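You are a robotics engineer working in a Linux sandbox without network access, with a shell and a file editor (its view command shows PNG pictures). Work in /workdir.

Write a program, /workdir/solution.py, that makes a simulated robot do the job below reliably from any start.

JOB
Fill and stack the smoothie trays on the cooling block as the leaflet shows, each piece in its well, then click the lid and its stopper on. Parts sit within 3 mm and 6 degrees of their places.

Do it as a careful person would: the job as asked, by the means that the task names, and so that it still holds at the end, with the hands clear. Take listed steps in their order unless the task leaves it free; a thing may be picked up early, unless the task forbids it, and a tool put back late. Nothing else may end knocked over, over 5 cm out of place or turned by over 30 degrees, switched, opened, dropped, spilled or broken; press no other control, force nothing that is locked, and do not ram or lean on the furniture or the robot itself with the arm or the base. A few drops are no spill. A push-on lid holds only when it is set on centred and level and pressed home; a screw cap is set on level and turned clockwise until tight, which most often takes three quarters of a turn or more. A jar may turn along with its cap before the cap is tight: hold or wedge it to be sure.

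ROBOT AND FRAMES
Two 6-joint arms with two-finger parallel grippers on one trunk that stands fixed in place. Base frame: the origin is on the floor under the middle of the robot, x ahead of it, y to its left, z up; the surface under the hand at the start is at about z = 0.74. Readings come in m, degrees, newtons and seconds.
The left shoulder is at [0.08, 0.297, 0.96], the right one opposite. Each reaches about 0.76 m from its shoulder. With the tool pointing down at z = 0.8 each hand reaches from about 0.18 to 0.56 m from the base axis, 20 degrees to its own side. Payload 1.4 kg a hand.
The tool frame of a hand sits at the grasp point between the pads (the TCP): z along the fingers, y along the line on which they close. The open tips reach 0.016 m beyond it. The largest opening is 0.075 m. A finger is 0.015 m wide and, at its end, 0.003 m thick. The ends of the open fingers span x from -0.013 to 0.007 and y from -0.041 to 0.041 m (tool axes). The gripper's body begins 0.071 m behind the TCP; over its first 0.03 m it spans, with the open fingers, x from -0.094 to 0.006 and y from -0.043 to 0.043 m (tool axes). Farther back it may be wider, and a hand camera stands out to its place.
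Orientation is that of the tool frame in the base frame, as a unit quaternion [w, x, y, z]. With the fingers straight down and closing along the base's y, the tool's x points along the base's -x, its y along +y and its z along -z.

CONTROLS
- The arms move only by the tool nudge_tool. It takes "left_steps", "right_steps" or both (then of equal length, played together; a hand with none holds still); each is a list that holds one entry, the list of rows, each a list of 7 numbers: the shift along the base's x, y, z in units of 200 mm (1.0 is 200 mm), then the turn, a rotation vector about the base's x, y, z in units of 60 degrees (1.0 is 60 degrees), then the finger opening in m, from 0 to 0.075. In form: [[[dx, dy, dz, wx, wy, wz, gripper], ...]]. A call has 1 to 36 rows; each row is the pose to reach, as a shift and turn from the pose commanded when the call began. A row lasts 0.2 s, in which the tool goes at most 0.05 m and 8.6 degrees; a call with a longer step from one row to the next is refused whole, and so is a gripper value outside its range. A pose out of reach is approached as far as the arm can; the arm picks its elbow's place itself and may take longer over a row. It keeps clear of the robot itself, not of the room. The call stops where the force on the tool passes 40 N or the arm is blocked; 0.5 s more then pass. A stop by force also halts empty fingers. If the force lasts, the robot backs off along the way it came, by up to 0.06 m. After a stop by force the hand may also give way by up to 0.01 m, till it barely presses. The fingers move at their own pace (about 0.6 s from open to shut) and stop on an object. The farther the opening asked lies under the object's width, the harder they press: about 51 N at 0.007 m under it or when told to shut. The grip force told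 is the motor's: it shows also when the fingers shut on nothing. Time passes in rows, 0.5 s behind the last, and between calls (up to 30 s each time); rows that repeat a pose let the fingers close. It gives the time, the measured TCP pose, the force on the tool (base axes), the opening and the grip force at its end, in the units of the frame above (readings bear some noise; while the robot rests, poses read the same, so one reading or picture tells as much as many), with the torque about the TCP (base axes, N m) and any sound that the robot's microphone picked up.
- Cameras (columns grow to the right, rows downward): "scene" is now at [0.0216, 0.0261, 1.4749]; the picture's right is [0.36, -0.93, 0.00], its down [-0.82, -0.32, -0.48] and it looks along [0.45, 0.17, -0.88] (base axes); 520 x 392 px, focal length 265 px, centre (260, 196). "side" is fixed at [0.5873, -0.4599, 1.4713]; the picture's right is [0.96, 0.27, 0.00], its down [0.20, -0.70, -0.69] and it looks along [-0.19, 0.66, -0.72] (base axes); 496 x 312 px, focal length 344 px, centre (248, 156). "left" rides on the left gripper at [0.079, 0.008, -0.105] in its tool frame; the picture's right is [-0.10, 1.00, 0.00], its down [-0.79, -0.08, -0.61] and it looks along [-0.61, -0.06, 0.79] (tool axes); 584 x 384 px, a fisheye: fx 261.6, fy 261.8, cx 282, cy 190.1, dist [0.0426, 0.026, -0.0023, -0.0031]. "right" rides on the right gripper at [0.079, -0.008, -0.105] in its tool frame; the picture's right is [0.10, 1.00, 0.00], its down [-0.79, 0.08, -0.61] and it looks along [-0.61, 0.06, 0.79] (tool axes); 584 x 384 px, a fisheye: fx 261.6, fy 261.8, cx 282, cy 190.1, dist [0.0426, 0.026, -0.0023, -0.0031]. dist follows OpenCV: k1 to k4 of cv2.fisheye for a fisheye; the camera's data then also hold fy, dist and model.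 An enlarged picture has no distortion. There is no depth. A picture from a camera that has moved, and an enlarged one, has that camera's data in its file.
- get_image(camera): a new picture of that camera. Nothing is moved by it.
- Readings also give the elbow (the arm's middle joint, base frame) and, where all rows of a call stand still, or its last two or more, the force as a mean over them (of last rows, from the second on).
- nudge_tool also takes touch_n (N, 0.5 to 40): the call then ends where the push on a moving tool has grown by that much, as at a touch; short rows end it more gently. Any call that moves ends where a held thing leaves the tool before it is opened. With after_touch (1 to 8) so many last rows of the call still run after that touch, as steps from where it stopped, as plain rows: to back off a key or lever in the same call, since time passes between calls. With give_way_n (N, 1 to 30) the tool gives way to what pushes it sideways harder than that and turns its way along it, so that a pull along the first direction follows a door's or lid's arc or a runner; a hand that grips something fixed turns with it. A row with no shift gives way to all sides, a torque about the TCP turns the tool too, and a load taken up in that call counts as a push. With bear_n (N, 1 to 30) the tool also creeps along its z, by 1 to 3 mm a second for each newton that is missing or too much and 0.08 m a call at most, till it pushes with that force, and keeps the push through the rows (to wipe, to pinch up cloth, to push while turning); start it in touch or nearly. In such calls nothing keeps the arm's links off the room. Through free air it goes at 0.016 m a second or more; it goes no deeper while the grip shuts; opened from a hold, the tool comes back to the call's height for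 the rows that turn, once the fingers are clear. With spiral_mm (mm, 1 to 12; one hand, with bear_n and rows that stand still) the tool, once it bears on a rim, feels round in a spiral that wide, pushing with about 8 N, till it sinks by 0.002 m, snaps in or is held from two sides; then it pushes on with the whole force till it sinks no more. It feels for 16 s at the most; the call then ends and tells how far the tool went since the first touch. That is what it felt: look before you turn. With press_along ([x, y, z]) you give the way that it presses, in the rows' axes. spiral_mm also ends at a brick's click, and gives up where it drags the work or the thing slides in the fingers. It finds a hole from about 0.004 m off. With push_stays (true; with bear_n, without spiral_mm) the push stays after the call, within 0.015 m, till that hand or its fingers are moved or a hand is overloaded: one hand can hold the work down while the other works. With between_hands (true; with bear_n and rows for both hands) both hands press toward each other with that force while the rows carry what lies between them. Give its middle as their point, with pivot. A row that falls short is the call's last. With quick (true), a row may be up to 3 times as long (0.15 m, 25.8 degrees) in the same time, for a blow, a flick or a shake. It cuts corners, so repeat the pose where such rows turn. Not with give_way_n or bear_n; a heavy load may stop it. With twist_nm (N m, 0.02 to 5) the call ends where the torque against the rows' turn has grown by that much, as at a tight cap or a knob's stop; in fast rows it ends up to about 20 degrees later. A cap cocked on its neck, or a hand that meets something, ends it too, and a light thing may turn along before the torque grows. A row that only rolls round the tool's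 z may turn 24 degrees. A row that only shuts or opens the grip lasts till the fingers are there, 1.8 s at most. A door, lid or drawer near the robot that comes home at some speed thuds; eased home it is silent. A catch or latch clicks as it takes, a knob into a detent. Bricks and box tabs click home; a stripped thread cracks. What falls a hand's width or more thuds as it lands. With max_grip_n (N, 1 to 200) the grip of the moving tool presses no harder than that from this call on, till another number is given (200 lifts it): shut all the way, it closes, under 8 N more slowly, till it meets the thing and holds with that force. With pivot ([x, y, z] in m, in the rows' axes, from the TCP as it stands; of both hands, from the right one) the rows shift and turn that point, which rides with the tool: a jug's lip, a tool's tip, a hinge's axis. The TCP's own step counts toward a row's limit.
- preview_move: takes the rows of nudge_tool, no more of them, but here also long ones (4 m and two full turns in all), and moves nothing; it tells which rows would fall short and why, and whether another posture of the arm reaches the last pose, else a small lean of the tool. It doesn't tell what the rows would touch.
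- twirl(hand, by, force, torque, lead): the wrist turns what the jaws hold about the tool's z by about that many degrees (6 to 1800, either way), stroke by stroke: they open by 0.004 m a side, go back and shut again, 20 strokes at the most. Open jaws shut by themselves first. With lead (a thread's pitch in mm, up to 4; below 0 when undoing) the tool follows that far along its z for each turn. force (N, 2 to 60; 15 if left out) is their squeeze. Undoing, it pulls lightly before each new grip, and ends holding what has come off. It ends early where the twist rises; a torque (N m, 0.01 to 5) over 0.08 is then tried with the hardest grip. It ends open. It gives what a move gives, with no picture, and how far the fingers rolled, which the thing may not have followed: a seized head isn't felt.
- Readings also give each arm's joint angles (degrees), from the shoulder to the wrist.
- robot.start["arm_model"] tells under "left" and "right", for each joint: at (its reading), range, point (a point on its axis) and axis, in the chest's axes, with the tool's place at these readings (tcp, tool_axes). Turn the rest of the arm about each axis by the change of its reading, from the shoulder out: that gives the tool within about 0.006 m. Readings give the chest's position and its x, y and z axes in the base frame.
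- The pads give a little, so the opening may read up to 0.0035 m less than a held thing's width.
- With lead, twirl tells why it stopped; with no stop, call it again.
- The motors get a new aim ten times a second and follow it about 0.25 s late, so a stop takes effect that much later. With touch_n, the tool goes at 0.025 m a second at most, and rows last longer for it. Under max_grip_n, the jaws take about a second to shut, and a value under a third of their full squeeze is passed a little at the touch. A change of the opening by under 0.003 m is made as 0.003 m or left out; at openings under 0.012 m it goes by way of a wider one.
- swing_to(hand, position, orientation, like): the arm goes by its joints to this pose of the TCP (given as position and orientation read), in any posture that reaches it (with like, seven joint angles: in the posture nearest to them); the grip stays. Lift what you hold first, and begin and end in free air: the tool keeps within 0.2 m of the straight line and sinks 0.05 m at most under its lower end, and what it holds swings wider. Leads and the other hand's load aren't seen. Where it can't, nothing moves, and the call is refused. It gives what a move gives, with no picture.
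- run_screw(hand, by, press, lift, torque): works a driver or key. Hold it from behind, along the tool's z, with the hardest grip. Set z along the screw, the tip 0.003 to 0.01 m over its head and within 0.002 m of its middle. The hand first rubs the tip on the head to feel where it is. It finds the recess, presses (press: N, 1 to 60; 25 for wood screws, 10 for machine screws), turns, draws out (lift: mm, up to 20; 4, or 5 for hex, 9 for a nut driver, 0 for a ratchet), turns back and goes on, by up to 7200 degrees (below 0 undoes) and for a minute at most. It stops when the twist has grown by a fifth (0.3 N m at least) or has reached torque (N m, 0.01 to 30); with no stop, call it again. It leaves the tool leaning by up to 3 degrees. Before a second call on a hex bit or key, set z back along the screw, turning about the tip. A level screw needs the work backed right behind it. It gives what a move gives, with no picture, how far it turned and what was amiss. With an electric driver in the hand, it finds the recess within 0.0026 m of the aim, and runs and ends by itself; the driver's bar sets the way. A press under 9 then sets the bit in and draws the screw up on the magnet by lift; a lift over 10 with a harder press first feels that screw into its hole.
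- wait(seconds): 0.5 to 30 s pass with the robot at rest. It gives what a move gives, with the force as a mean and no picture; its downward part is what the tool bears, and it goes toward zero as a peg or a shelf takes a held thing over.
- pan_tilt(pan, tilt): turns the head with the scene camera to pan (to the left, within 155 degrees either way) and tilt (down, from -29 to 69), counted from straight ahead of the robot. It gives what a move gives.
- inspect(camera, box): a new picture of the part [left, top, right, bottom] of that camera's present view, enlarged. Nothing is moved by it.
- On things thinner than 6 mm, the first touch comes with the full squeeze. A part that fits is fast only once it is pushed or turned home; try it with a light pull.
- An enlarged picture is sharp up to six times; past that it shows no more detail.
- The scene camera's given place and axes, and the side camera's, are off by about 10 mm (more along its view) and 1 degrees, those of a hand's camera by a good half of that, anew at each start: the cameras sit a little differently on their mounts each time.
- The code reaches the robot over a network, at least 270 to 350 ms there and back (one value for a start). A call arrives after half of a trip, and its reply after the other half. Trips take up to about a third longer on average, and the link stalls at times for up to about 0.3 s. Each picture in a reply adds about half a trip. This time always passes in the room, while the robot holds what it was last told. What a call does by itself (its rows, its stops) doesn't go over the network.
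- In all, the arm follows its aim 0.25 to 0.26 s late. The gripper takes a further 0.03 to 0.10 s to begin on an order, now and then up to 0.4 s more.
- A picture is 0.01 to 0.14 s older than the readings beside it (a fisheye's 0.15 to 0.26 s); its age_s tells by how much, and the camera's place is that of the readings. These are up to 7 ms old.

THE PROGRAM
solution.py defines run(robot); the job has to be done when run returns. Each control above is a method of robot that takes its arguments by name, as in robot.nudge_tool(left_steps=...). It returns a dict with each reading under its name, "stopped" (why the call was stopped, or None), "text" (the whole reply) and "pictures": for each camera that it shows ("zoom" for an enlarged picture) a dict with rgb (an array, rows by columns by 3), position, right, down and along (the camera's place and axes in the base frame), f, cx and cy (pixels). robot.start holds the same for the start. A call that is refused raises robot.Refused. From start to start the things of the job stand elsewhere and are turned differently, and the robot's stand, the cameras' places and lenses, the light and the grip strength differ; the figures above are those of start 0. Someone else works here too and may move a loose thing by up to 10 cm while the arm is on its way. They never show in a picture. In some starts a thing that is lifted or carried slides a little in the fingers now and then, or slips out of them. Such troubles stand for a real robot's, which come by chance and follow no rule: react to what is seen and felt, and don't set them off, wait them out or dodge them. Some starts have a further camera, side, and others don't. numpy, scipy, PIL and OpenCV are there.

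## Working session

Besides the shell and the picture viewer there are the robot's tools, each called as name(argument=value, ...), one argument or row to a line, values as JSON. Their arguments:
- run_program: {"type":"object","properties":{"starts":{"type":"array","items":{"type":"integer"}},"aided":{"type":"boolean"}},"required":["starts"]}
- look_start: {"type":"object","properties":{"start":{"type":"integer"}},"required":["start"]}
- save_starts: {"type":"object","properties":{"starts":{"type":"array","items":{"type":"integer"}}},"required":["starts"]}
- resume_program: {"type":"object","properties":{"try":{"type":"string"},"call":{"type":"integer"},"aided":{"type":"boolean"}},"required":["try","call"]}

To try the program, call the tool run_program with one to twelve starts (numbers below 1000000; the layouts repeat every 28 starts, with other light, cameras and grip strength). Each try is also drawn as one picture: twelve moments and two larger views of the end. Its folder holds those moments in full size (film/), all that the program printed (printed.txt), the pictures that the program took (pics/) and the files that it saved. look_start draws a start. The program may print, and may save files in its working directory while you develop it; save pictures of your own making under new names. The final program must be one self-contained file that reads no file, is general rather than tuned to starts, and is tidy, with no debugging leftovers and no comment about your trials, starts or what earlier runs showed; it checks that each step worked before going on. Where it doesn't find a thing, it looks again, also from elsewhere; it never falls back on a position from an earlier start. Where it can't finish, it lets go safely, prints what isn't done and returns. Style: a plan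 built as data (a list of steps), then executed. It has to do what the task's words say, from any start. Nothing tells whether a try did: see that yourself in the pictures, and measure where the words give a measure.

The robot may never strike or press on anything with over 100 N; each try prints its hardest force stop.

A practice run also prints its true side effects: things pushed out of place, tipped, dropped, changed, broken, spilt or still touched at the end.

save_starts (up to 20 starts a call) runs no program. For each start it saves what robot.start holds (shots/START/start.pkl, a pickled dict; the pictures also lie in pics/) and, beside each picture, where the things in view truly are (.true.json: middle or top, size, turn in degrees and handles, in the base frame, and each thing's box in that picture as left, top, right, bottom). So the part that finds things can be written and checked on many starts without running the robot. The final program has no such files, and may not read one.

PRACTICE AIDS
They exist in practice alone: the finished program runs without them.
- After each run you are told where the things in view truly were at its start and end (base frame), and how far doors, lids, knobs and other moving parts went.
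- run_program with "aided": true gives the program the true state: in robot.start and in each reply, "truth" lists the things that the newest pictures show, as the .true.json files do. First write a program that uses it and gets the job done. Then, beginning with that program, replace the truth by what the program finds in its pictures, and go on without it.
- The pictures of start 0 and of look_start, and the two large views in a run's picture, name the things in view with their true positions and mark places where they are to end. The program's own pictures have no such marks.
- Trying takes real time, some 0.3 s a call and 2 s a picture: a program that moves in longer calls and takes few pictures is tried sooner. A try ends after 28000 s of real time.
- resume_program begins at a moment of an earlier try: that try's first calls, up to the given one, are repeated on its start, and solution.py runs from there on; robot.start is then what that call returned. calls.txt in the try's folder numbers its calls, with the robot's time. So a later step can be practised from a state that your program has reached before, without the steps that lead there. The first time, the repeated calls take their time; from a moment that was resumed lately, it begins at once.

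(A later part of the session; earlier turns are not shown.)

```bash
cd /workdir; cat src/e_arm.py; cat src/y_steps.py; cat src/a_base.py
```

```text
# ---------------------------------------------------------------- cameras and arms

NO_GRIP, LIGHT_GRIP, UNLIMITED = 0.35, 1.4, 200
LEAST_STROKE = 0.003


class Camera:
    """Takes enlarged pictures of given places."""

    def __init__(self, robot, name):
        self.robot, self.name, self.lens = robot, name, robot.start["pictures"][name]
        self.fisheye, self.cast = self.lens.get("model") == "fisheye", np.array([-0.055, 0.04])

    def pixels(self, local):
        lens, off_axis = self.lens, norm(local[:, :2], axis=1, keepdims=True) + 1e-9
        angle = np.arctan2(off_axis, local[:, 2:]).clip(0, 1.4)
        if self.fisheye:
            radius = angle * (1 + sum(k * angle ** (2 * n + 2) for n, k in enumerate(lens["dist"])))
        else:
            radius = np.tan(angle)
        return local[:, :2] / off_axis * radius * lens["f"] + [lens["cx"], lens["cy"]]

    def enlarge(self, pose, window):
        return View(self.robot.inspect(camera=self.name, box=[int(v) for v in window])["pictures"]["zoom"], pose, self.cast)

    def look(self, pose, points):
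        """A picture that shows some points; of a fisheye's field only the middle enlarges well."""
        size = np.array(self.lens["rgb"].shape[1::-1])
        span = np.minimum(size, size.min() - 8) if self.fisheye else size
        low, high = (size - span) / 2, (size + span) / 2
        pixels = self.pixels(transform(inv(pose), points)).clip(low, high)
        half = np.clip((np.ptp(pixels, axis=0) / span).max(), size[0] / span[0] / 6, 1) * span / 2
        middle = np.clip((pixels.min(0) + pixels.max(0)) / 2, low + half, high - half)
        return self.enlarge(pose, [*(middle - half), *(middle + half)])


class Arm:
    """One arm: moves in joint space against the joints' friction, and knows where its hand and camera are."""

    DROOP = np.array([0, -0.18, -0.12, 0, 0, 0]) * DEG
    BACKLASH = np.array([0.18, 0.09, 0, 0, 0.08, 0.05]) * DEG
    STIFFNESS = np.array([80, 80, 80, 10, 10, 10])
    PARKED = {"left": np.array([110, 5, 100, 75, 0, 0]) * DEG, "right": np.array([-100, 5, 100, 75, 0, 0]) * DEG}

    def __init__(self, robot, side):
        self.robot, self.side, self.camera = robot, side, Camera(robot, side)
        self.links, self.clicked = np.zeros(6), False
        self.read(robot.start)
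        self.aim, self.anchored, self.opening, self.shut_from = self.motors, False, WIDEST, None
        self.calibration = Calibration(ARM_BASES[side], inv(self.reading) @ camera_pose(self.camera.lens))

    def read(self, reply):
        w, *xyz = reply[f"{self.side}_orientation"]
        self.reading = frame(reply[f"{self.side}_position"], Rotation.from_quat([*xyz, w]).as_matrix())
        angles = self.angles = list(reply[f"{self.side}_joint angles"])
        mirror = 1 if self.side == "left" else -1
        self.motors = np.array([-mirror * angles[0], angles[1], angles[3], angles[4],
                                mirror * (angles[5] - 90), -mirror * angles[6]]) * DEG
        self.links = np.clip(self.links, self.motors - self.BACKLASH, self.motors + self.BACKLASH)
        self.gap, self.grip_force = reply[f"{self.side}_finger_gap"], reply[f"{self.side}_finger_force"]
        self.clicked |= any(sound in str(reply.get("heard")) for sound in ("snap", "click"))
        return reply

    @staticmethod
    def friction(joints):
        """How far each joint's aim has to lead it; the shoulder's share grows with its load."""
        load = np.sin(joints[..., SHOULDER, None]).clip(0) * (np.arange(6) == SHOULDER)
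        return (np.array([0.34, 0.75, 0.80, 0.73, 0.72, 0.69]) + 1.0 * load) * DEG

    @property
    def tool(self):
        return self.calibration.tool(self.links)

    def look(self, points):
        view = self.camera.look(self.calibration.camera(self.links), points)
        fingers = view.cover(finger_solids(self.gap) + [PALM], self.tool)
        view.hidden = ndimage.binary_dilation(fingers, iterations=int(0.0008 * view.scale(self.tool[:3, 3])) + 2)
        return view

    def find_mount(self):
        """Find where the camera sits on the hand from the outline of the fingers."""
        view = self.camera.enlarge(self.calibration.mount, (182, 90, 382, 290))
        fingers = Shape("dark", 0.05, finger_solids(self.gap, FINGER[:3]), roughness=0.00025)
        starts = frame(np.vstack([0 * X, 0.008 * np.eye(3), -0.008 * np.eye(3)]))
        found = max((fit([view], fingers, start, freedom(0.008, 0.6, 0.6), 0.016) for start in starts), key=support_of)
        self.calibration.mount = inv(found.pose) @ self.calibration.mount

    def anchor(self):
        """Command the present pose outright, so that the commanded pose is known again."""
        pose = frame(ARM_BASES[self.side]) @ forward(self.motors)
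        x, y, z, w = Rotation.from_matrix(pose[:3, :3]).as_quat().tolist()
        reply = self.robot.swing_to(hand=self.side, position=pose[:3, 3].tolist(), orientation=[w, x, y, z], like=self.angles)
        self.aim, self.anchored = self.motors, not reply["stopped"]
        self.read(reply)

    def back_off(self):
        """After a stop, lift the hand off whatever it met and anchor it anew."""
        homeward = unit((ARM_BASES[self.side] - self.reading[:3, 3]) * [1, 1, 0])
        for shift in (0.025 * Z, 0.025 * (Z + homeward), 0.025 * (Z - homeward)):
            if not self.anchored:
                self.nudge(np.outer([0.3, 0.7, 1, 1], shift), np.zeros((4, 3)))
                with suppress(self.robot.Refused):
                    self.anchor()

    def nudge(self, shifts, spins, **options):
        rows = np.c_[np.divide(shifts, 0.2), np.divide(spins, 60 * DEG), [self.opening] * len(shifts)]
        return self.read(self.robot.nudge_tool(**{f"{self.side}_steps": [rows.tolist()]}, **options))

    def send(self, aims, hold=4, **options):
        """Command a run of joint aims, split into rows of allowed length, and let the arm come to rest."""
        rows = [self.aim]
        for aim in np.clip(aims, LOWEST - SPARE, HIGHEST + SPARE):
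            shift, spin = difference(forward(aim), forward(rows[-1]))
            rows += list(np.linspace(rows[-1], aim, int(max(norm(shift) / 0.048, norm(spin) / (8.3 * DEG))) + 2)[1:])
        rows = np.array(rows[1:] + rows[-1:] * hold)
        for first in range(0, len(rows), 36):
            batch = rows[first:first + 36]
            reply = self.nudge(*difference(forward(batch), forward(self.aim)), **options)
            self.aim = batch[-1]
            if reply["stopped"] or "out of reach" in reply["text"]:
                self.anchored = False
                raise Setback(f"the {self.side} arm did not get there: {reply['stopped'] or 'out of reach'}")
        return reply

    def rest(self, hold=1, **options):
        """Aim every joint at where it stands, so that it neither pushes nor creeps."""
        return self.send([self.motors + self.DROOP if self.anchored else self.aim], hold, **options)

    def follow(self, path, **options):
        """Run through joint waypoints, each joint led by its friction and the slower wrist joints a row ahead."""
        path = np.vstack([self.motors, path])
        ahead = np.vstack([path[1:], path[-1]])
        heading = ahead - np.vstack([path[0], path[:-1]])
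        aims = np.hstack([path[:, :WRIST], ahead[:, WRIST:]])
        lead = self.friction(path) * np.tanh(heading / (0.03 * DEG))
        lead[:2, SHOULDER] *= 1.3
        return self.send(aims + self.DROOP + lead, **options)

    def without_shoulder(self, joints, target, point, radius=0.02):
        """Joint angles that bring a point of the tool to its target while the jerky shoulder stays, if it can."""
        joints, free = joints.copy(), np.arange(6) != SHOULDER
        for _ in range(3):
            poses = self.calibration.tool(joints + 1e-5 * np.eye(7, 6, -1))
            errors = np.hstack(difference(poses @ frame(point), target @ frame(point))) * [1, 1, 1, 0.025, 0.025, radius]
            joints[free] -= np.linalg.lstsq((errors[1:] - errors[0])[free].T / 1e-5, errors[0], rcond=None)[0]
        if (joints != joints.clip(LOWEST - SPARE, HIGHEST + SPARE))[[ELBOW, WRIST]].any():
            joints = self.calibration.joints(target)
        return joints.clip(LOWEST - SPARE + DEG, HIGHEST + SPARE - DEG)

    def settle(self, target, point, tolerance, rounds, radius=0.02):
        """Creep, joint by joint, until a point of the tool is within tolerance of its target. Returns the miss."""
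        lead = self.friction(self.motors)
        for attempt in range(rounds + 1):
            wanted = self.without_shoulder(self.links, target, point, radius)
            poses = self.calibration.tool(np.vstack([self.links + np.diag(wanted - self.links), wanted]))
            errors = np.hstack(difference(poses @ frame(point), self.tool @ frame(point)))
            *misses, miss = norm(errors * [1, 1, 0.6, 0.02, 0.02, radius], axis=1)
            if miss < tolerance or attempt == rounds:
                return miss
            way = np.sign(wanted - self.links) * (np.array(misses) >= min(0.55 * tolerance, max(misses)))
            goal = np.where(way, wanted + way * self.BACKLASH, self.motors)
            shares = np.linspace(0, 1, int(miss / 0.0015) + 2)[1:, None]
            shares = np.where(np.arange(6) < WRIST, shares, np.minimum(shares + shares[0], 1))
            self.send(self.motors + shares * (goal - self.motors) + way * lead + self.DROOP)
            lead = np.clip(lead + 0.35 * way * (goal - self.motors), 0, 3 * self.friction(goal))

    def glide(self, path, pace, **options):
        """Follow a fine path at the given metres per row, starting and ending gently."""
        path = np.vstack([self.motors, path])
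        shifts, spins = difference(forward(path[1:]), forward(path[:-1]))
        rows = np.r_[0, np.cumsum(np.maximum(norm(shifts, axis=1) / pace, norm(spins, axis=1) / (7 * DEG)) + 1e-9)]
        count = int(rows[-1] + 2.5)
        speeds = np.minimum(np.minimum(np.arange(count), np.arange(count)[::-1]) * 0.4 + 0.3, 1)
        marks = np.cumsum(speeds) / speeds.sum() * rows[-1]
        return self.follow(np.transpose([np.interp(marks, rows, angles) for angles in path.T]), **options)

    def rise(self, height):
        """Lift the fingertips straight up by a little."""
        self.glide([self.without_shoulder(self.motors, moved(self.tool, height * Z), TIPS)], 0.004, hold=1)

    def poise(self, target, point, height):
        """Go to a height over the target, with the shoulder already where the target needs it."""
        joints = self.without_shoulder(self.calibration.joints(target), moved(target, height * Z), point)
        self.glide([joints], 0.007)

    def drift(self, point, depth):
        """How far a point of the tool goes sideways as the shoulder alone lets it down by some depth."""
        way = transform(forward(self.motors + 1e-5 * np.eye(6)[SHOULDER]), point) - transform(forward(self.motors), point)
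        return way * [1, 1, 0] * depth / -way[2]

    def dip(self):
        """Sink by about a centimetre on the shoulder's arc, which keeps the hand's aim better than a straight path."""
        start = self.motors + self.DROOP + self.friction(self.motors) * np.eye(6)[SHOULDER]
        self.send(np.linspace(start, start + 2 * DEG * np.eye(6)[SHOULDER], 7), hold=2)

    def push(self, joints, point, force):
        """Aim past some joint angles by as much as the soft joints yield to a force through a point of the tool."""
        places = (forward(joints + 1e-5 * np.eye(7, 6, -1)) @ frame(point))[:, :3, 3]
        torques = (places[1:] - places[0]) / 1e-5 @ force
        self.send(np.linspace(self.aim, joints + self.DROOP + torques / self.STIFFNESS, 6)[1:], hold=3)

    def press(self, target, point):
        """Push straight down at the target, harder and harder, till something clicks; then ease off."""
        joints = self.calibration.joints(target)
        for force in (8, 14, 20, 26, 32, 37):
            if not self.clicked:
                self.push(joints, point, -force * Z)
        self.push(joints, point, 0 * Z)

    def set_fingers(self, opening, force=UNLIMITED):
        self.opening = opening
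        self.send([self.aim], hold=2 if opening else 9, max_grip_n=force)

    def open(self, opening):
        self.opening, self.shut_from = opening, None
        self.rest(hold=3, max_grip_n=UNLIMITED)

    def shut(self, force, width):
        """Shut the fingers with some force or, without one, as gently as soft food of that width needs."""
        self.shut_from = self.opening
        self.rest()
        if force:
            self.set_fingers(0.0, force)
        else:
            self.pinch(width - 0.001)

    def pinch(self, gap):
        """Close to a gap by the fingers' least stroke, and to ever smaller ones till they press.

        Less than that stroke is asked for, so that no way is left over which would set off another, crushing one.
        """
        for attempt in range(8):
            if attempt:
                self.set_fingers(gap + LEAST_STROKE + 0.005)
            self.set_fingers(gap + LEAST_STROKE)
            start = self.gap
            for share in (0.67, 0.8, 0.93):
                if start - self.gap < 0.001:
                    self.set_fingers(start - share * LEAST_STROKE)
            if self.grip_force > LIGHT_GRIP:
                break
            gap -= 0.0006 if self.grip_force > NO_GRIP else 0.001

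# ---------------------------------------------------------------- the plan

# What the leaflet shows in each tray's wells, from the bottom tray up.
FILLINGS = {
    "yellow tray": {"long 1": "date", "long 2": "date", "middle": "banana", "round 1": "banana", "round 2": "banana"},
    "green tray": {"long 1": "nut", "long 2": "nut", "middle": "apricot", "round 1": "banana", "round 2": "banana"},
    "pink tray": {"long 1": "date", "long 2": "date", "middle": "banana", "round 1": "apricot", "round 2": "apricot"},
}
TRIES = 18


def make_plan():
    plan, below = [], "block"
    for tray, filling in FILLINGS.items():
        plan += [Step("stack", tray, below, None)] + [Step("fill", piece, tray, well) for well, piece in filling.items()]
        below = tray
    return plan + [Step("close", "lid", below, None), Step("plug", "stopper", "lid", None)]


def describe(step):
    return f"{step.part} in the {step.onto} ({step.well})" if step.well else f"{step.part} on the {step.onto}"


def carry_out(worker, plan):
    """Work through the plan, looking before every try at what is done. Returns the steps that are left."""
    todo, tries = plan, Counter()
    while todo and tries[todo[0]] <= TRIES:
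        try:
            worker.recover()
            if not worker.ready:
                worker.get_ready()
            worker.survey()
            if not worker.held:
                todo = [step for step in plan if not worker.is_done(step, step not in todo)]
            if todo and not tries[todo[0]]:
                worker.start_afresh()
            if todo and tries[todo[0]] < TRIES:
                worker.attempt(plan, todo)
        except (Setback, ValueError, worker.robot.Refused) as setback:
            print(f"{describe(todo[0])}: {setback}")
        tries.update(todo[:1])
    return todo


def run(robot):
    worker = Worker(robot)
    left = carry_out(worker, make_plan())
    worker.leave()
    print("Not done: " + "; ".join(map(describe, left)) if left else "All steps are done.")
"""Fill and stack the smoothie trays on the cooling block, then click the lid and its stopper on.

The head camera finds the parts by fitting their shapes to picture edges. Each arm is calibrated
against those parts with its hand camera, and every grasp and placement is aimed and checked by sight.
Poses are 4x4 matrices; lengths are in metres and angles in radians unless a name says otherwise.
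"""
from collections import Counter, namedtuple
from contextlib import suppress
from dataclasses import dataclass, field
from itertools import product

import cv2
import numpy as np
from numpy.linalg import inv, norm
from scipy import ndimage
from scipy.optimize import least_squares
from scipy.spatial.transform import Rotation

DEG = np.pi / 180
X, Y, Z = np.eye(3)


class Setback(Exception):
    """A step did not work out; it may be tried again after a fresh look."""


# ---------------------------------------------------------------- geometry

def rotation(vectors):
    vectors = np.array(vectors, float)
    return Rotation.from_rotvec(vectors.reshape(-1, 3)).as_matrix().reshape(*vectors.shape, 3)


def rotvec(matrix):
    return Rotation.from_matrix(matrix[..., :3, :3]).as_rotvec()


def frame(position=(0, 0, 0), axes=np.eye(3)):
    pose = np.zeros((*np.broadcast_shapes(np.shape(position)[:-1], np.shape(axes)[:-2]), 4, 4))
    pose[..., :3, :3], pose[..., :3, 3], pose[..., 3, 3] = axes, position, 1
    return pose


def turn(axis, angle):
    return frame(axes=rotation(np.multiply.outer(angle, axis)))


def moved(pose, shift=(0, 0, 0), spin=(0, 0, 0)):
    """The pose shifted, and turned about its own origin, in the outer frame's axes."""
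    return frame(pose[..., :3, 3] + shift, rotation(spin) @ pose[..., :3, :3])


def difference(target, pose):
    """The shift and spin that take pose to target."""
    return target[..., :3, 3] - pose[..., :3, 3], rotvec(target @ inv(pose))


def transform(pose, points):
    shift = pose[:3, 3] if pose.ndim == 2 else pose[..., None, :3, 3]
    return np.asarray(points) @ np.swapaxes(pose[..., :3, :3], -1, -2) + shift


def tilt_of(pose):
    return np.arccos(np.clip(np.abs(pose[..., 2, 2]), 0, 1))


def yaw_of(pose):
    return np.arctan2(pose[1, 0], pose[0, 0])


def level(position, yaw=0.0):
    return frame(position, rotation(Z * yaw))


def unit(vectors):
    return vectors / np.maximum(norm(vectors, axis=-1, keepdims=True), 1e-12)


def circle(radius, z, centre=(0, 0), count=24):
    """Points and outward normals of a level circle."""
    angles = np.arange(count) * 2 * np.pi / count
    normals = np.c_[np.cos(angles), np.sin(angles), np.zeros(count)]
    return normals * radius + [*centre, z], normals


def rectangle(half, corner, z, centre=(0, 0), spacing=0.005):
    """Points and outward normals of the straight sides of a level rectangle with rounded corners."""
    points, normals = [], []
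    for normal in (X, Y, -X, -Y):
        along = np.cross(Z, normal)
        length = np.abs(along[:2]) @ half - corner
        for step in np.linspace(-length, length, int(2 * length / spacing) + 1):
            points.append(normal * (np.abs(normal[:2]) @ half) + along * step + [*centre, z])
            normals.append(normal)
    return np.array(points), np.array(normals)


def lathe(profile, count=24):
    return np.vstack([circle(radius, z, count=count)[0] for radius, z in profile])


def box(low, high):
    return np.array(list(product(*zip(low, high))), float)


def tiles(low, high, size=0.04):
    """A box cut into smaller ones, side by side."""
    xs, ys = (np.linspace(low[k], high[k], int((high[k] - low[k]) / size) + 2) for k in (0, 1))
    return [box((xs[i], ys[j], low[2]), (xs[i + 1], ys[j + 1], high[2]))
            for i, j in product(range(len(xs) - 1), range(len(ys) - 1))]
```

```bash
cd /workdir; cat src/b_parts.py; cat tools/x3.py; cat tools/grade.py; cat tools/build.py; cat tools/dev.py tools/rec.py
```

```text
# ---------------------------------------------------------------- the parts

TABLE_Z = 0.74
BOARD_Z = TABLE_Z + 0.010
RIM_HALF = np.array([0.090, 0.0625])
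WALL = 0.003
BLOCK_HEIGHT = 0.030
TRAY_HEIGHT = 0.036
TRAY_PITCH = 0.031
TRAY_SLACK = 0.0009
WELL_RIDGE_Z, WELL_FLOOR_Z = -0.0253, -0.0286
WELLS = {"middle": (0, 0), "round 1": (-0.052, 0.027), "round 2": (0.052, -0.027),
         "long 1": (0.050, 0.029), "long 2": (-0.050, -0.029)}
LID_HEIGHT = 0.007
KNOB_RADIUS, KNOB_HEIGHT, HOLE_RADIUS = 0.019, 0.014, 0.0062

# Each material lies along a streak in (log R/G, log G/B), counted from the table's colour: end, end, width.
COLOURS = {
    "grey": ((-0.01, 0.01), (0.08, -0.06), 0.05),
    "wood": ((0.16, 0.22), (0.29, 0.48), 0.035),
    "banana": ((0.08, 0.17), (0.14, 0.42), 0.04),
    "nut": ((0.27, 0.22), (0.42, 0.41), 0.04),
    "apricot": ((0.56, 0.48), (0.68, 1.08), 0.08),
    "date": ((0.22, 0.0), (0.46, 0.12), 0.055),
    "pink": ((0.30, -0.13), (0.75, -0.24), 0.08),
    "yellow": ((0.22, 0.72), (0.33, 1.85), 0.08),
    "green": ((-0.20, 0.20), (-0.67, 0.66), 0.09),
    "blue": ((-0.20, -0.33), (-0.80, -0.62), 0.12),
}


@dataclass(eq=False)
class Shape:
    """A part's look: convex solids seen by their outline, and level edges that are bright on their inner side."""
    colour: str
    radius: float
    solids: list = field(default_factory=list)
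    edges: list = field(default_factory=list)
    roughness: float = 0.00018

    @property
    def middle(self):
        corners = np.vstack(self.solids)
        return (corners.min(0) + corners.max(0)) / 2


def inward(edge):
    return edge[0], -edge[1]


def rim_edges():
    return [rectangle(RIM_HALF, 0.008, 0), inward(rectangle(RIM_HALF - WALL, 0.006, 0))]


def well_edges():
    edges = []
    for name, centre in WELLS.items():
        if name.startswith("long"):
            edges += [rectangle((0.0240, 0.0140), 0.006, WELL_RIDGE_Z, centre, 0.007),
                      inward(rectangle((0.0218, 0.0118), 0.004, WELL_RIDGE_Z, centre, 0.007))]
        else:
            edges += [circle(0.0194, WELL_RIDGE_Z, centre, 16), inward(circle(0.0172, WELL_RIDGE_Z, centre, 16))]
    return edges


def mirrored(profile):
    return profile + [(radius, -z) for radius, z in profile if z]


OBLONG = np.array([(x, size * side * y, size * z) for side in (1, -1)
                   for size, x in mirrored([(1, 0), (0.96, 0.006), (0.82, 0.0146), (0.39, 0.020)])
                   for y, z in mirrored([(0.010, 0.0005), (0.0072, 0.0055), (0.003, 0.008)])])
SHAPES = {
    "block": Shape("blue", 0.11, edges=rim_edges()),
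    "yellow tray": Shape("yellow", 0.11, edges=rim_edges() + well_edges()),
    "green tray": Shape("green", 0.11, edges=rim_edges() + well_edges()),
    "pink tray": Shape("pink", 0.11, edges=rim_edges() + well_edges()),
    "lid": Shape("grey", 0.11, edges=[rectangle(RIM_HALF, 0.008, 0, spacing=0.003), circle(KNOB_RADIUS, KNOB_HEIGHT - 0.001),
                                      inward(circle(HOLE_RADIUS, KNOB_HEIGHT - 0.0008))]),
    "banana": Shape("banana", 0.018, [lathe(mirrored([(0.0149, 0.0077), (0.0132, 0.010)]))],
                    [circle(0.0148, 0.0077, count=40), circle(0.0132, 0.010, count=60)], 0.0004),
    "apricot": Shape("apricot", 0.017, [lathe(mirrored([(0.015, 0.001), (0.0143, 0.0038), (0.0108, 0.008)]))], [], 0.0003),
    "date": Shape("date", 0.021, [OBLONG * [1, 0.955, 1]], [], 0.0003),
    "nut": Shape("nut", 0.021, [OBLONG * 1.005], [], 0.0003),
    "stopper": Shape("blue", 0.016, [lathe([(0.011, 0), (0.011, 0.00325), (0.00725, 0.0053)]),
                                     lathe([(0.00725, 0.003), (0.0069, 0.0153), (0.0061, 0.016)]),
                                     lathe([(0.0046, -0.0053), (0.0059, -0.0041), (0.0059, 0.001)])]),
}
KNOB_RINGS = [circle(radius, z, count=60) for radius, z in ((KNOB_RADIUS, -KNOB_HEIGHT), (KNOB_RADIUS, -0.0014), (0.0176, 0), (0.0073, 0))]
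KNOB = Shape("grey", KNOB_RADIUS, edges=KNOB_RINGS + [inward(ring) for ring in KNOB_RINGS], roughness=0.00012)
TRAYS = ("yellow tray", "green tray", "pink tray")
PIECES = ("banana", "apricot", "date", "nut")
SMALL = (*PIECES, "stopper")
LONG = ("date", "nut")
ROUND = ("banana", "apricot", "stopper")
TOPPLED = 48 * DEG
TOPPLED_REST = {"banana": [79], "apricot": [75], "date": [64], "nut": [64], "stopper": [40, 109]}


def tray_body(height, floor_z):
    (long, short), body = RIM_HALF, tiles((*-RIM_HALF, -height), (*RIM_HALF, floor_z))
    walls = tiles((-long, short - WALL, floor_z), (long, short, 0)) + tiles((long - WALL, -short, floor_z), (long, short, 0))
    return body + walls + [wall * [-1, -1, 1] for wall in walls]


# The room that each part takes up, as convex solids.
BODIES = {
    **{kind: SHAPES[kind].solids for kind in PIECES},
    "stopper": SHAPES["stopper"].solids + [lathe([(0.005, -0.0063), (0.006, 0)])],
    **{kind: tray_body(TRAY_HEIGHT, WELL_FLOOR_Z) for kind in TRAYS},
    "block": tray_body(BLOCK_HEIGHT, -0.0055),
    "lid": tiles((*-RIM_HALF, -LID_HEIGHT), (*RIM_HALF, 0)) + [lathe([(KNOB_RADIUS, 0), (KNOB_RADIUS, KNOB_HEIGHT)])],
    "holder": [lathe([(0.011, -0.004), (0.011, 0.004)])],
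}

# Cross-sections of a finger in the tool frame: z, least x, greatest x, inner and outer face beyond the pad.
FINGER = np.array([(0.016, -0.0054, 0.0060, 0.0, 0.00275), (-0.0118, -0.0298, 0.0065, 0.00016, 0.0074),
                   (-0.044, -0.058, 0.0070, 0.00036, 0.0204), (-0.058, -0.092, 0.0070, 0.0004, 0.027)])
TIPS = np.array([0, 0, 0.016])
WIDEST = 0.075
PALM = box((-0.094, -0.047, -0.087), (0.007, 0.047, -0.054))
HAND_CAMERA = lathe([(0.0, -0.092), (0.021, -0.098), (0.026, -0.115)], 8) + 0.079 * X


def finger_solids(gap, sections=FINGER):
    rings = [[(x, gap / 2 + y, z) for x in (low, high) for y in faces] for z, low, high, *faces in sections]
    return [np.vstack(pair) * [1, side, 1] for pair in zip(rings, rings[1:]) for side in (1, -1)]


# ---------------------------------------------------------------- the surroundings

BOARD_HALF = np.array([0.164, 0.144])
TRAY_BOARD_HALF, TRAY_BOARD_OFFSET = np.array([0.166, 0.187]), (-0.006, 0.568, 0)
BOARD_TO_TABLE_EDGE = 0.040
USUAL_TOP = {"block": TABLE_Z + BLOCK_HEIGHT, "lid": BOARD_Z + LID_HEIGHT, **dict.fromkeys(TRAYS, BOARD_Z + TRAY_HEIGHT)}
FLOOR_Z = {"block": -0.0055, **dict.fromkeys(TRAYS, WELL_FLOOR_Z), "lid": 0.0}
RISE = {"block": 0.0, **dict.fromkeys(TRAYS, TRAY_PITCH), "lid": 0.004}
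FOOT = {**dict.fromkeys(TRAYS, 0.005), "lid": 0.003, "stopper": 0.0053}
HEAD_POSES = [(18, 58), (-25, 55), (50, 55)]

# The plate that carries the arms, and the leaflet that leans back behind the board (from the board's middle).
PLATE_EDGE, PLATE_TOP = 0.16, 0.87
PLATE = box((-0.2, -0.42, TABLE_Z), (PLATE_EDGE, 0.42, PLATE_TOP))
LEAFLET = [box((0.185 + 0.54 * z, 0.05, z), (0.2 + 0.54 * z, 0.49, z + 0.02)) for z in np.arange(0, 0.3, 0.02)]

def experiment(robot):
    w=Worker(robot);left=carry_out(w,[s for s in make_plan() if s.action!='fill']);w.leave();print('left',len(left))
from lib import *
import re,os
def grade(d,verbose=True):
    C,N=notes(d);M=[(n,k['msg']) for n,k in N if 'msg' in k];seen={};fl={}
    for c in C:
        T=c[2].get('truth') or []
        for t in T:
            if t['size'][0]>.15 or 'stopper' in t['name']:fl[t['name'].split()[0] if 'lid' not in t['name'] else 'lid']=t
        for tr in TRAYS:
            t=[t for t in T if t['name'].startswith(tr.split()[0])]
            if not t:continue
            P=level(t[0]['centre'],t[0]['yaw']*DEG)
            for wl,kind in FILLINGS[tr].items():
                for p in T:
                    l=transform(inv(P),p['centre'])-[*WELLS[wl],-.001 if kind=='banana' else -.003]
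                    if kind in p['name'] and norm(l)<.012:seen[tr,wl]=(norm(l)*1e3,abs((p['yaw']-t[0]['yaw']+90)%180-90)*(kind not in ROUND),min(p['tilt'],180-p['tilt']))
    S=np.array(list(seen.values())).reshape(-1,3);last=[c[2] for c in C if 'time_s' in c[2]][-1]
    ch=['cooling','yellow','green','pink','lid','vent'];rel=' '.join(''.join(f'{v:+.0f}' for v in (np.subtract(fl[b]['centre'],fl[a]['centre'])*1e3-[0,0,z])) for a,b,z in zip(ch,ch[1:],(28,31,31,25,16)) if a in fl and b in fl)
    V={}
    for n,k in N:
        if k.get('who')=='sits':V[tuple((k['seat'][:3,3]/.02).round())]=dif(k['pose'],k['seat'])*[1,1,1,0,0,k['kind'] not in ROUND]
    V=np.array(list(V.values())).reshape(-1,6)
    print(f"{d} calls {len(C)} t {last['time_s']:.0f} snaps {sum('snap' in str(c[2].get('heard')) for c in C)} thuds {[n for n,c in enumerate(C) if 'thud' in str(c[2].get('heard'))]}"+(f" | true {len(S)} off {np.median(S[:,0]):.1f}/{S[:,0].max():.1f} yaw {S[:,1].max():.0f} tilt {S[:,2].max():.0f} | {rel}" if len(S) else '')+(f" | seen {norm(V[:,:3],axis=1).max():.1f}mm {abs(V[:,5]).max():.1f}deg" if len(V) else ''))
    P=[(n,m[6:]) for n,m in M if m.startswith('PRINT')];D={}
    for n,m in P:
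        m=re.sub(r'the (left|right) arm did not get there: (stopped in row \d+ )?|; the commanded pose.*|the | tray| in the| yaw.*|\.\d\b','',m)
        if 'harness' in m or 'All steps' in m:continue
        m=m[:80] if 'Traceback' not in m and 'File' not in m else m[-400:]
        D.setdefault(m,[]).append(n)
    if verbose:
        for m,v in D.items():print('   ',v[0],m,f'x{len(v)}..{v[-1]}' if len(v)>1 else '')
if __name__=='__main__':
    for r in sys.argv[1:]:
        for d in sorted(glob.glob(f'runs/{r}*'),key=lambda s:int(s.split('start')[1])):os.system(f'rm -rf {d}/pics');grade(d[5:])
# tools/r tools/build.py [dev.py ...] : concatenate src/ (+ optional dev files) into solution.py
import glob,sys
open('/workdir/solution.py','w').write('\n'.join(open(f).read() for f in sorted(glob.glob('/workdir/src/[a-z]_*.py'))+sys.argv[1:]))

# ---- development tracing (never part of the final file)
import sys as _sys
_MD=np.r_[[1e3]*3,[1/DEG]*3]
def _f(v,k=1):return '['+' '.join(f'{x:.{k}f}' for x in np.ravel(v))+']'
def _d(a,b):return _f(np.concatenate(difference(a,b))*_MD)
def _p(p):return f'{_f(p[:3,3]*1e3)} yaw {yaw_of(p)/DEG:.0f} tilt {np.arccos(np.clip(p[2,2],-1,1))/DEG:.1f}'
def say(msg,**k):Rec.me.note('log',msg=msg,cpu=time.process_time(),**k)
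def _wrap(cls,name,after=None,before=None):
    f=getattr(cls,name)
    def g(s,*a,**k):
        b=before(s,*a,**k) if before else None
        r=f(s,*a,**k)
        if after:after(s,r,b,*a,**k)
        return r
    setattr(cls,name,g)
_fit=fit;LAST={}
def fit(views,shape,start,*a,**k):
    r=_fit(views,shape,start,*a,**k);who=_sys._getframe(1).f_code.co_name;LAST[who]=(r,start)
    if who in('sight','check_hold','watch_hold','nest','calibrate','sight_hole'):say(f'{who} {shape.colour} sup {r.support:.2f} d {_d(r.pose,start)}',who=who,view=(views[0].pose,views[0].cast),start=start,pose=r.pose,colour=shape.colour,sup=r.support)
    return r
_rp=resting_pose
def resting_pose(views,thing,floors,*a,**k):
    r=_rp(views,thing,floors,*a,**k);say(f'resting {thing.kind} sup {r.support:.2f} {_p(r.pose)} floors {_f(floors,3)}',who='resting',views=[(v.pose,v.cast,v.n) for v in views],start=thing.pose.copy(),pose=r.pose,kind=thing.kind,floors=floors,sup=r.support);return r
_wrap(Camera,'enlarge',lambda s,r,b,*a:setattr(r,'n',Rec.me.n))
def state(w):
    r=w.room;g=w.held
    return dict(arms=[(a.calibration.values,a.calibration.covariance,a.calibration.mount,a.camera.cast,a.aim,a.links,a.opening) for a in w.arms],room={k:v for k,v in r.__dict__.items() if k in('stacked','board','table_edge','misalignment','head','relays')},cast=r.camera.cast,things=[(t.kind,t.pose,t.support) for t in r.things],clicked=w.clicked,step=w.step and tuple(w.step),held=g and (g.arm.side,g.thing.kind,g.thing.pose,g.pose,g.hold,g.width,g.onward))
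def _survey(w,r,b):say('survey '+'/'.join(k[0] for k in w.room.stacked)+' '+' '.join(f'{k[:3]}{len(w.room.all(k))}' for k in BODIES if w.room.all(k)),state=state(w),who='survey',stack_view=w.room.stack_view.n)
_wrap(Worker,'survey',_survey)
_wrap(Worker,'attempt',before=lambda w,plan,todo:say(f'=== {describe(todo[0])}',state=state(w),step=tuple(todo[0])))
def _g(g):return f'{g.arm.side} {g.thing.kind} at {_p(g.thing.pose)} cost {g.cost:.1f} w {g.width} lean {tilt_of(g.pose)/DEG:.0f} on {g.onward and round(g.onward,1)}'
_wrap(Worker,'choose',lambda w,g,b,*a:say('choose '+_g(g)))
_wrap(Worker,'approach',lambda w,g,b,*a:say('approach '+_g(g)))
_wrap(Worker,'carry',lambda w,r,b,*a:say(f'carried to {_p(r)} lean {tilt_of(r@w.held.hold)/DEG:.0f}',state=state(w),goal=r))
_wrap(Worker,'lower',lambda w,r,b,goal,h,*a,**k:say(f'lowered h {h*1e3:.1f} miss {r*1e3:.1f} off {_d(w.held.arm.tool@inv(w.held.hold),goal)}',state=state(w),goal=goal))
_wrap(Arm,'settle',lambda s,r,b,t,p,tol,*a,**k:say(f'settle {Rec.me.n-b} calls miss {r*1e3:.1f}/{tol*1e3:.1f} off {_d(s.tool@frame(p),t@frame(p))}',who='settle',calls=Rec.me.n-b,miss=r,tol=tol),lambda *a,**k:Rec.me.n)
_wrap(Arm,'shut',lambda s,r,b,*a:say(f'shut gap {s.gap*1e3:.1f} force {s.grip_force}'))
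_n=nested
def nested(t,b):r=_n(t,b);say(f'nested {r} {t.kind} d {_d(t.pose,b.pose@frame(RISE[t.kind]*Z))}');return r
_wrap(Arm,'press',lambda s,r,b,*a:say(f'press {s.clicked} calls {Rec.me.n-b}'),lambda *a:Rec.me.n)
def _sits(s,r,b,kind,seat,*a):
    f=LAST.pop('fits',None)
    if f:say(f'sits {kind} {r} sup {f[0].support:.2f} d {_d(f[0].pose,seat)}',who='sits',kind=kind,seat=seat,pose=f[0].pose,sup=f[0].support,ok=r,quiet=1)
_wrap(Room,'sits',_sits)
_print=print
def print(*a):say('PRINT '+' '.join(map(str,a)));LAST['print']=' '.join(map(str,a));LAST['n']=LAST.get('n',0)+1
def restore(robot,d,call):
    """Rebuild a Worker from the last state note at or before a call of an earlier try."""
    f=open(f'/workdir/runs/{d}/calls.pkl','rb');n=-1;first=None
    while n<=call:
        try:c=pickle.load(f)
        except EOFError:break
        first=first or c[2]
        if c[0]!='note':n+=1
        elif 'state' in c[2]:note=c[2]
    st=note['state'];robot.start=dict(robot.start,pictures={k:{**p,'rgb':cv2.imdecode(p['rgb'],1)} for k,p in first['pictures'].items()})
    w=Worker(robot);w.ready=True;w.step=st.get('step') and Step(*st['step']);w.clicked=st['clicked'];w.room.__dict__.update(st['room']);w.room.camera.cast=st['cast'];w.room.things=[Thing(*t) for t in st['things']]
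    for a,v in zip(w.arms,st['arms']):a.calibration.values,a.calibration.covariance,a.calibration.mount,a.camera.cast,a.aim,a.links,a.opening=v;a.anchored=True
    if st['held']:side,kind,tp,*rest=st['held'];w.held=Grasp(0,w.arms[side=='right'],Thing(kind,tp),*rest)
    return w,note
_run=run
def run(robot):
    robot=Rec(robot)
    try:(globals().get('experiment') or _run)(robot)
    except Exception:print(traceback.format_exc()[-900:])
    _print('cpu',round(time.process_time()),'prints',LAST.get('n'),LAST.get('print','')[:70])
_wrap(Arm,'push',lambda s,r,b,j,p,F:say(f'push {_f(F)} moved {_d(s.tool@frame(p),b@frame(p))}'),lambda s,*a:s.tool)

import pickle,time,traceback
def _pack(r):
    r=dict(r);r['pictures']={k:{**p,'rgb':cv2.imencode('.png',p['rgb'])[1]} for k,p in r.get('pictures',{}).items()};return r
class Rec:
    def __init__(s,robot):s.r=robot;s.start=robot.start;s.Refused=robot.Refused;s.f=open('calls.pkl','wb');s.n=0;pickle.dump(('start',{},_pack(robot.start)),s.f);Rec.me=s
    def note(s,tag,**k):pickle.dump(('note',tag,k),s.f);s.f.flush()
    def __getattr__(s,n):
        def f(**k):
            r=getattr(s.r,n)(**k);s.n+=1;pickle.dump((n,k,_pack(r)),s.f);s.f.flush();return r
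        return f
```

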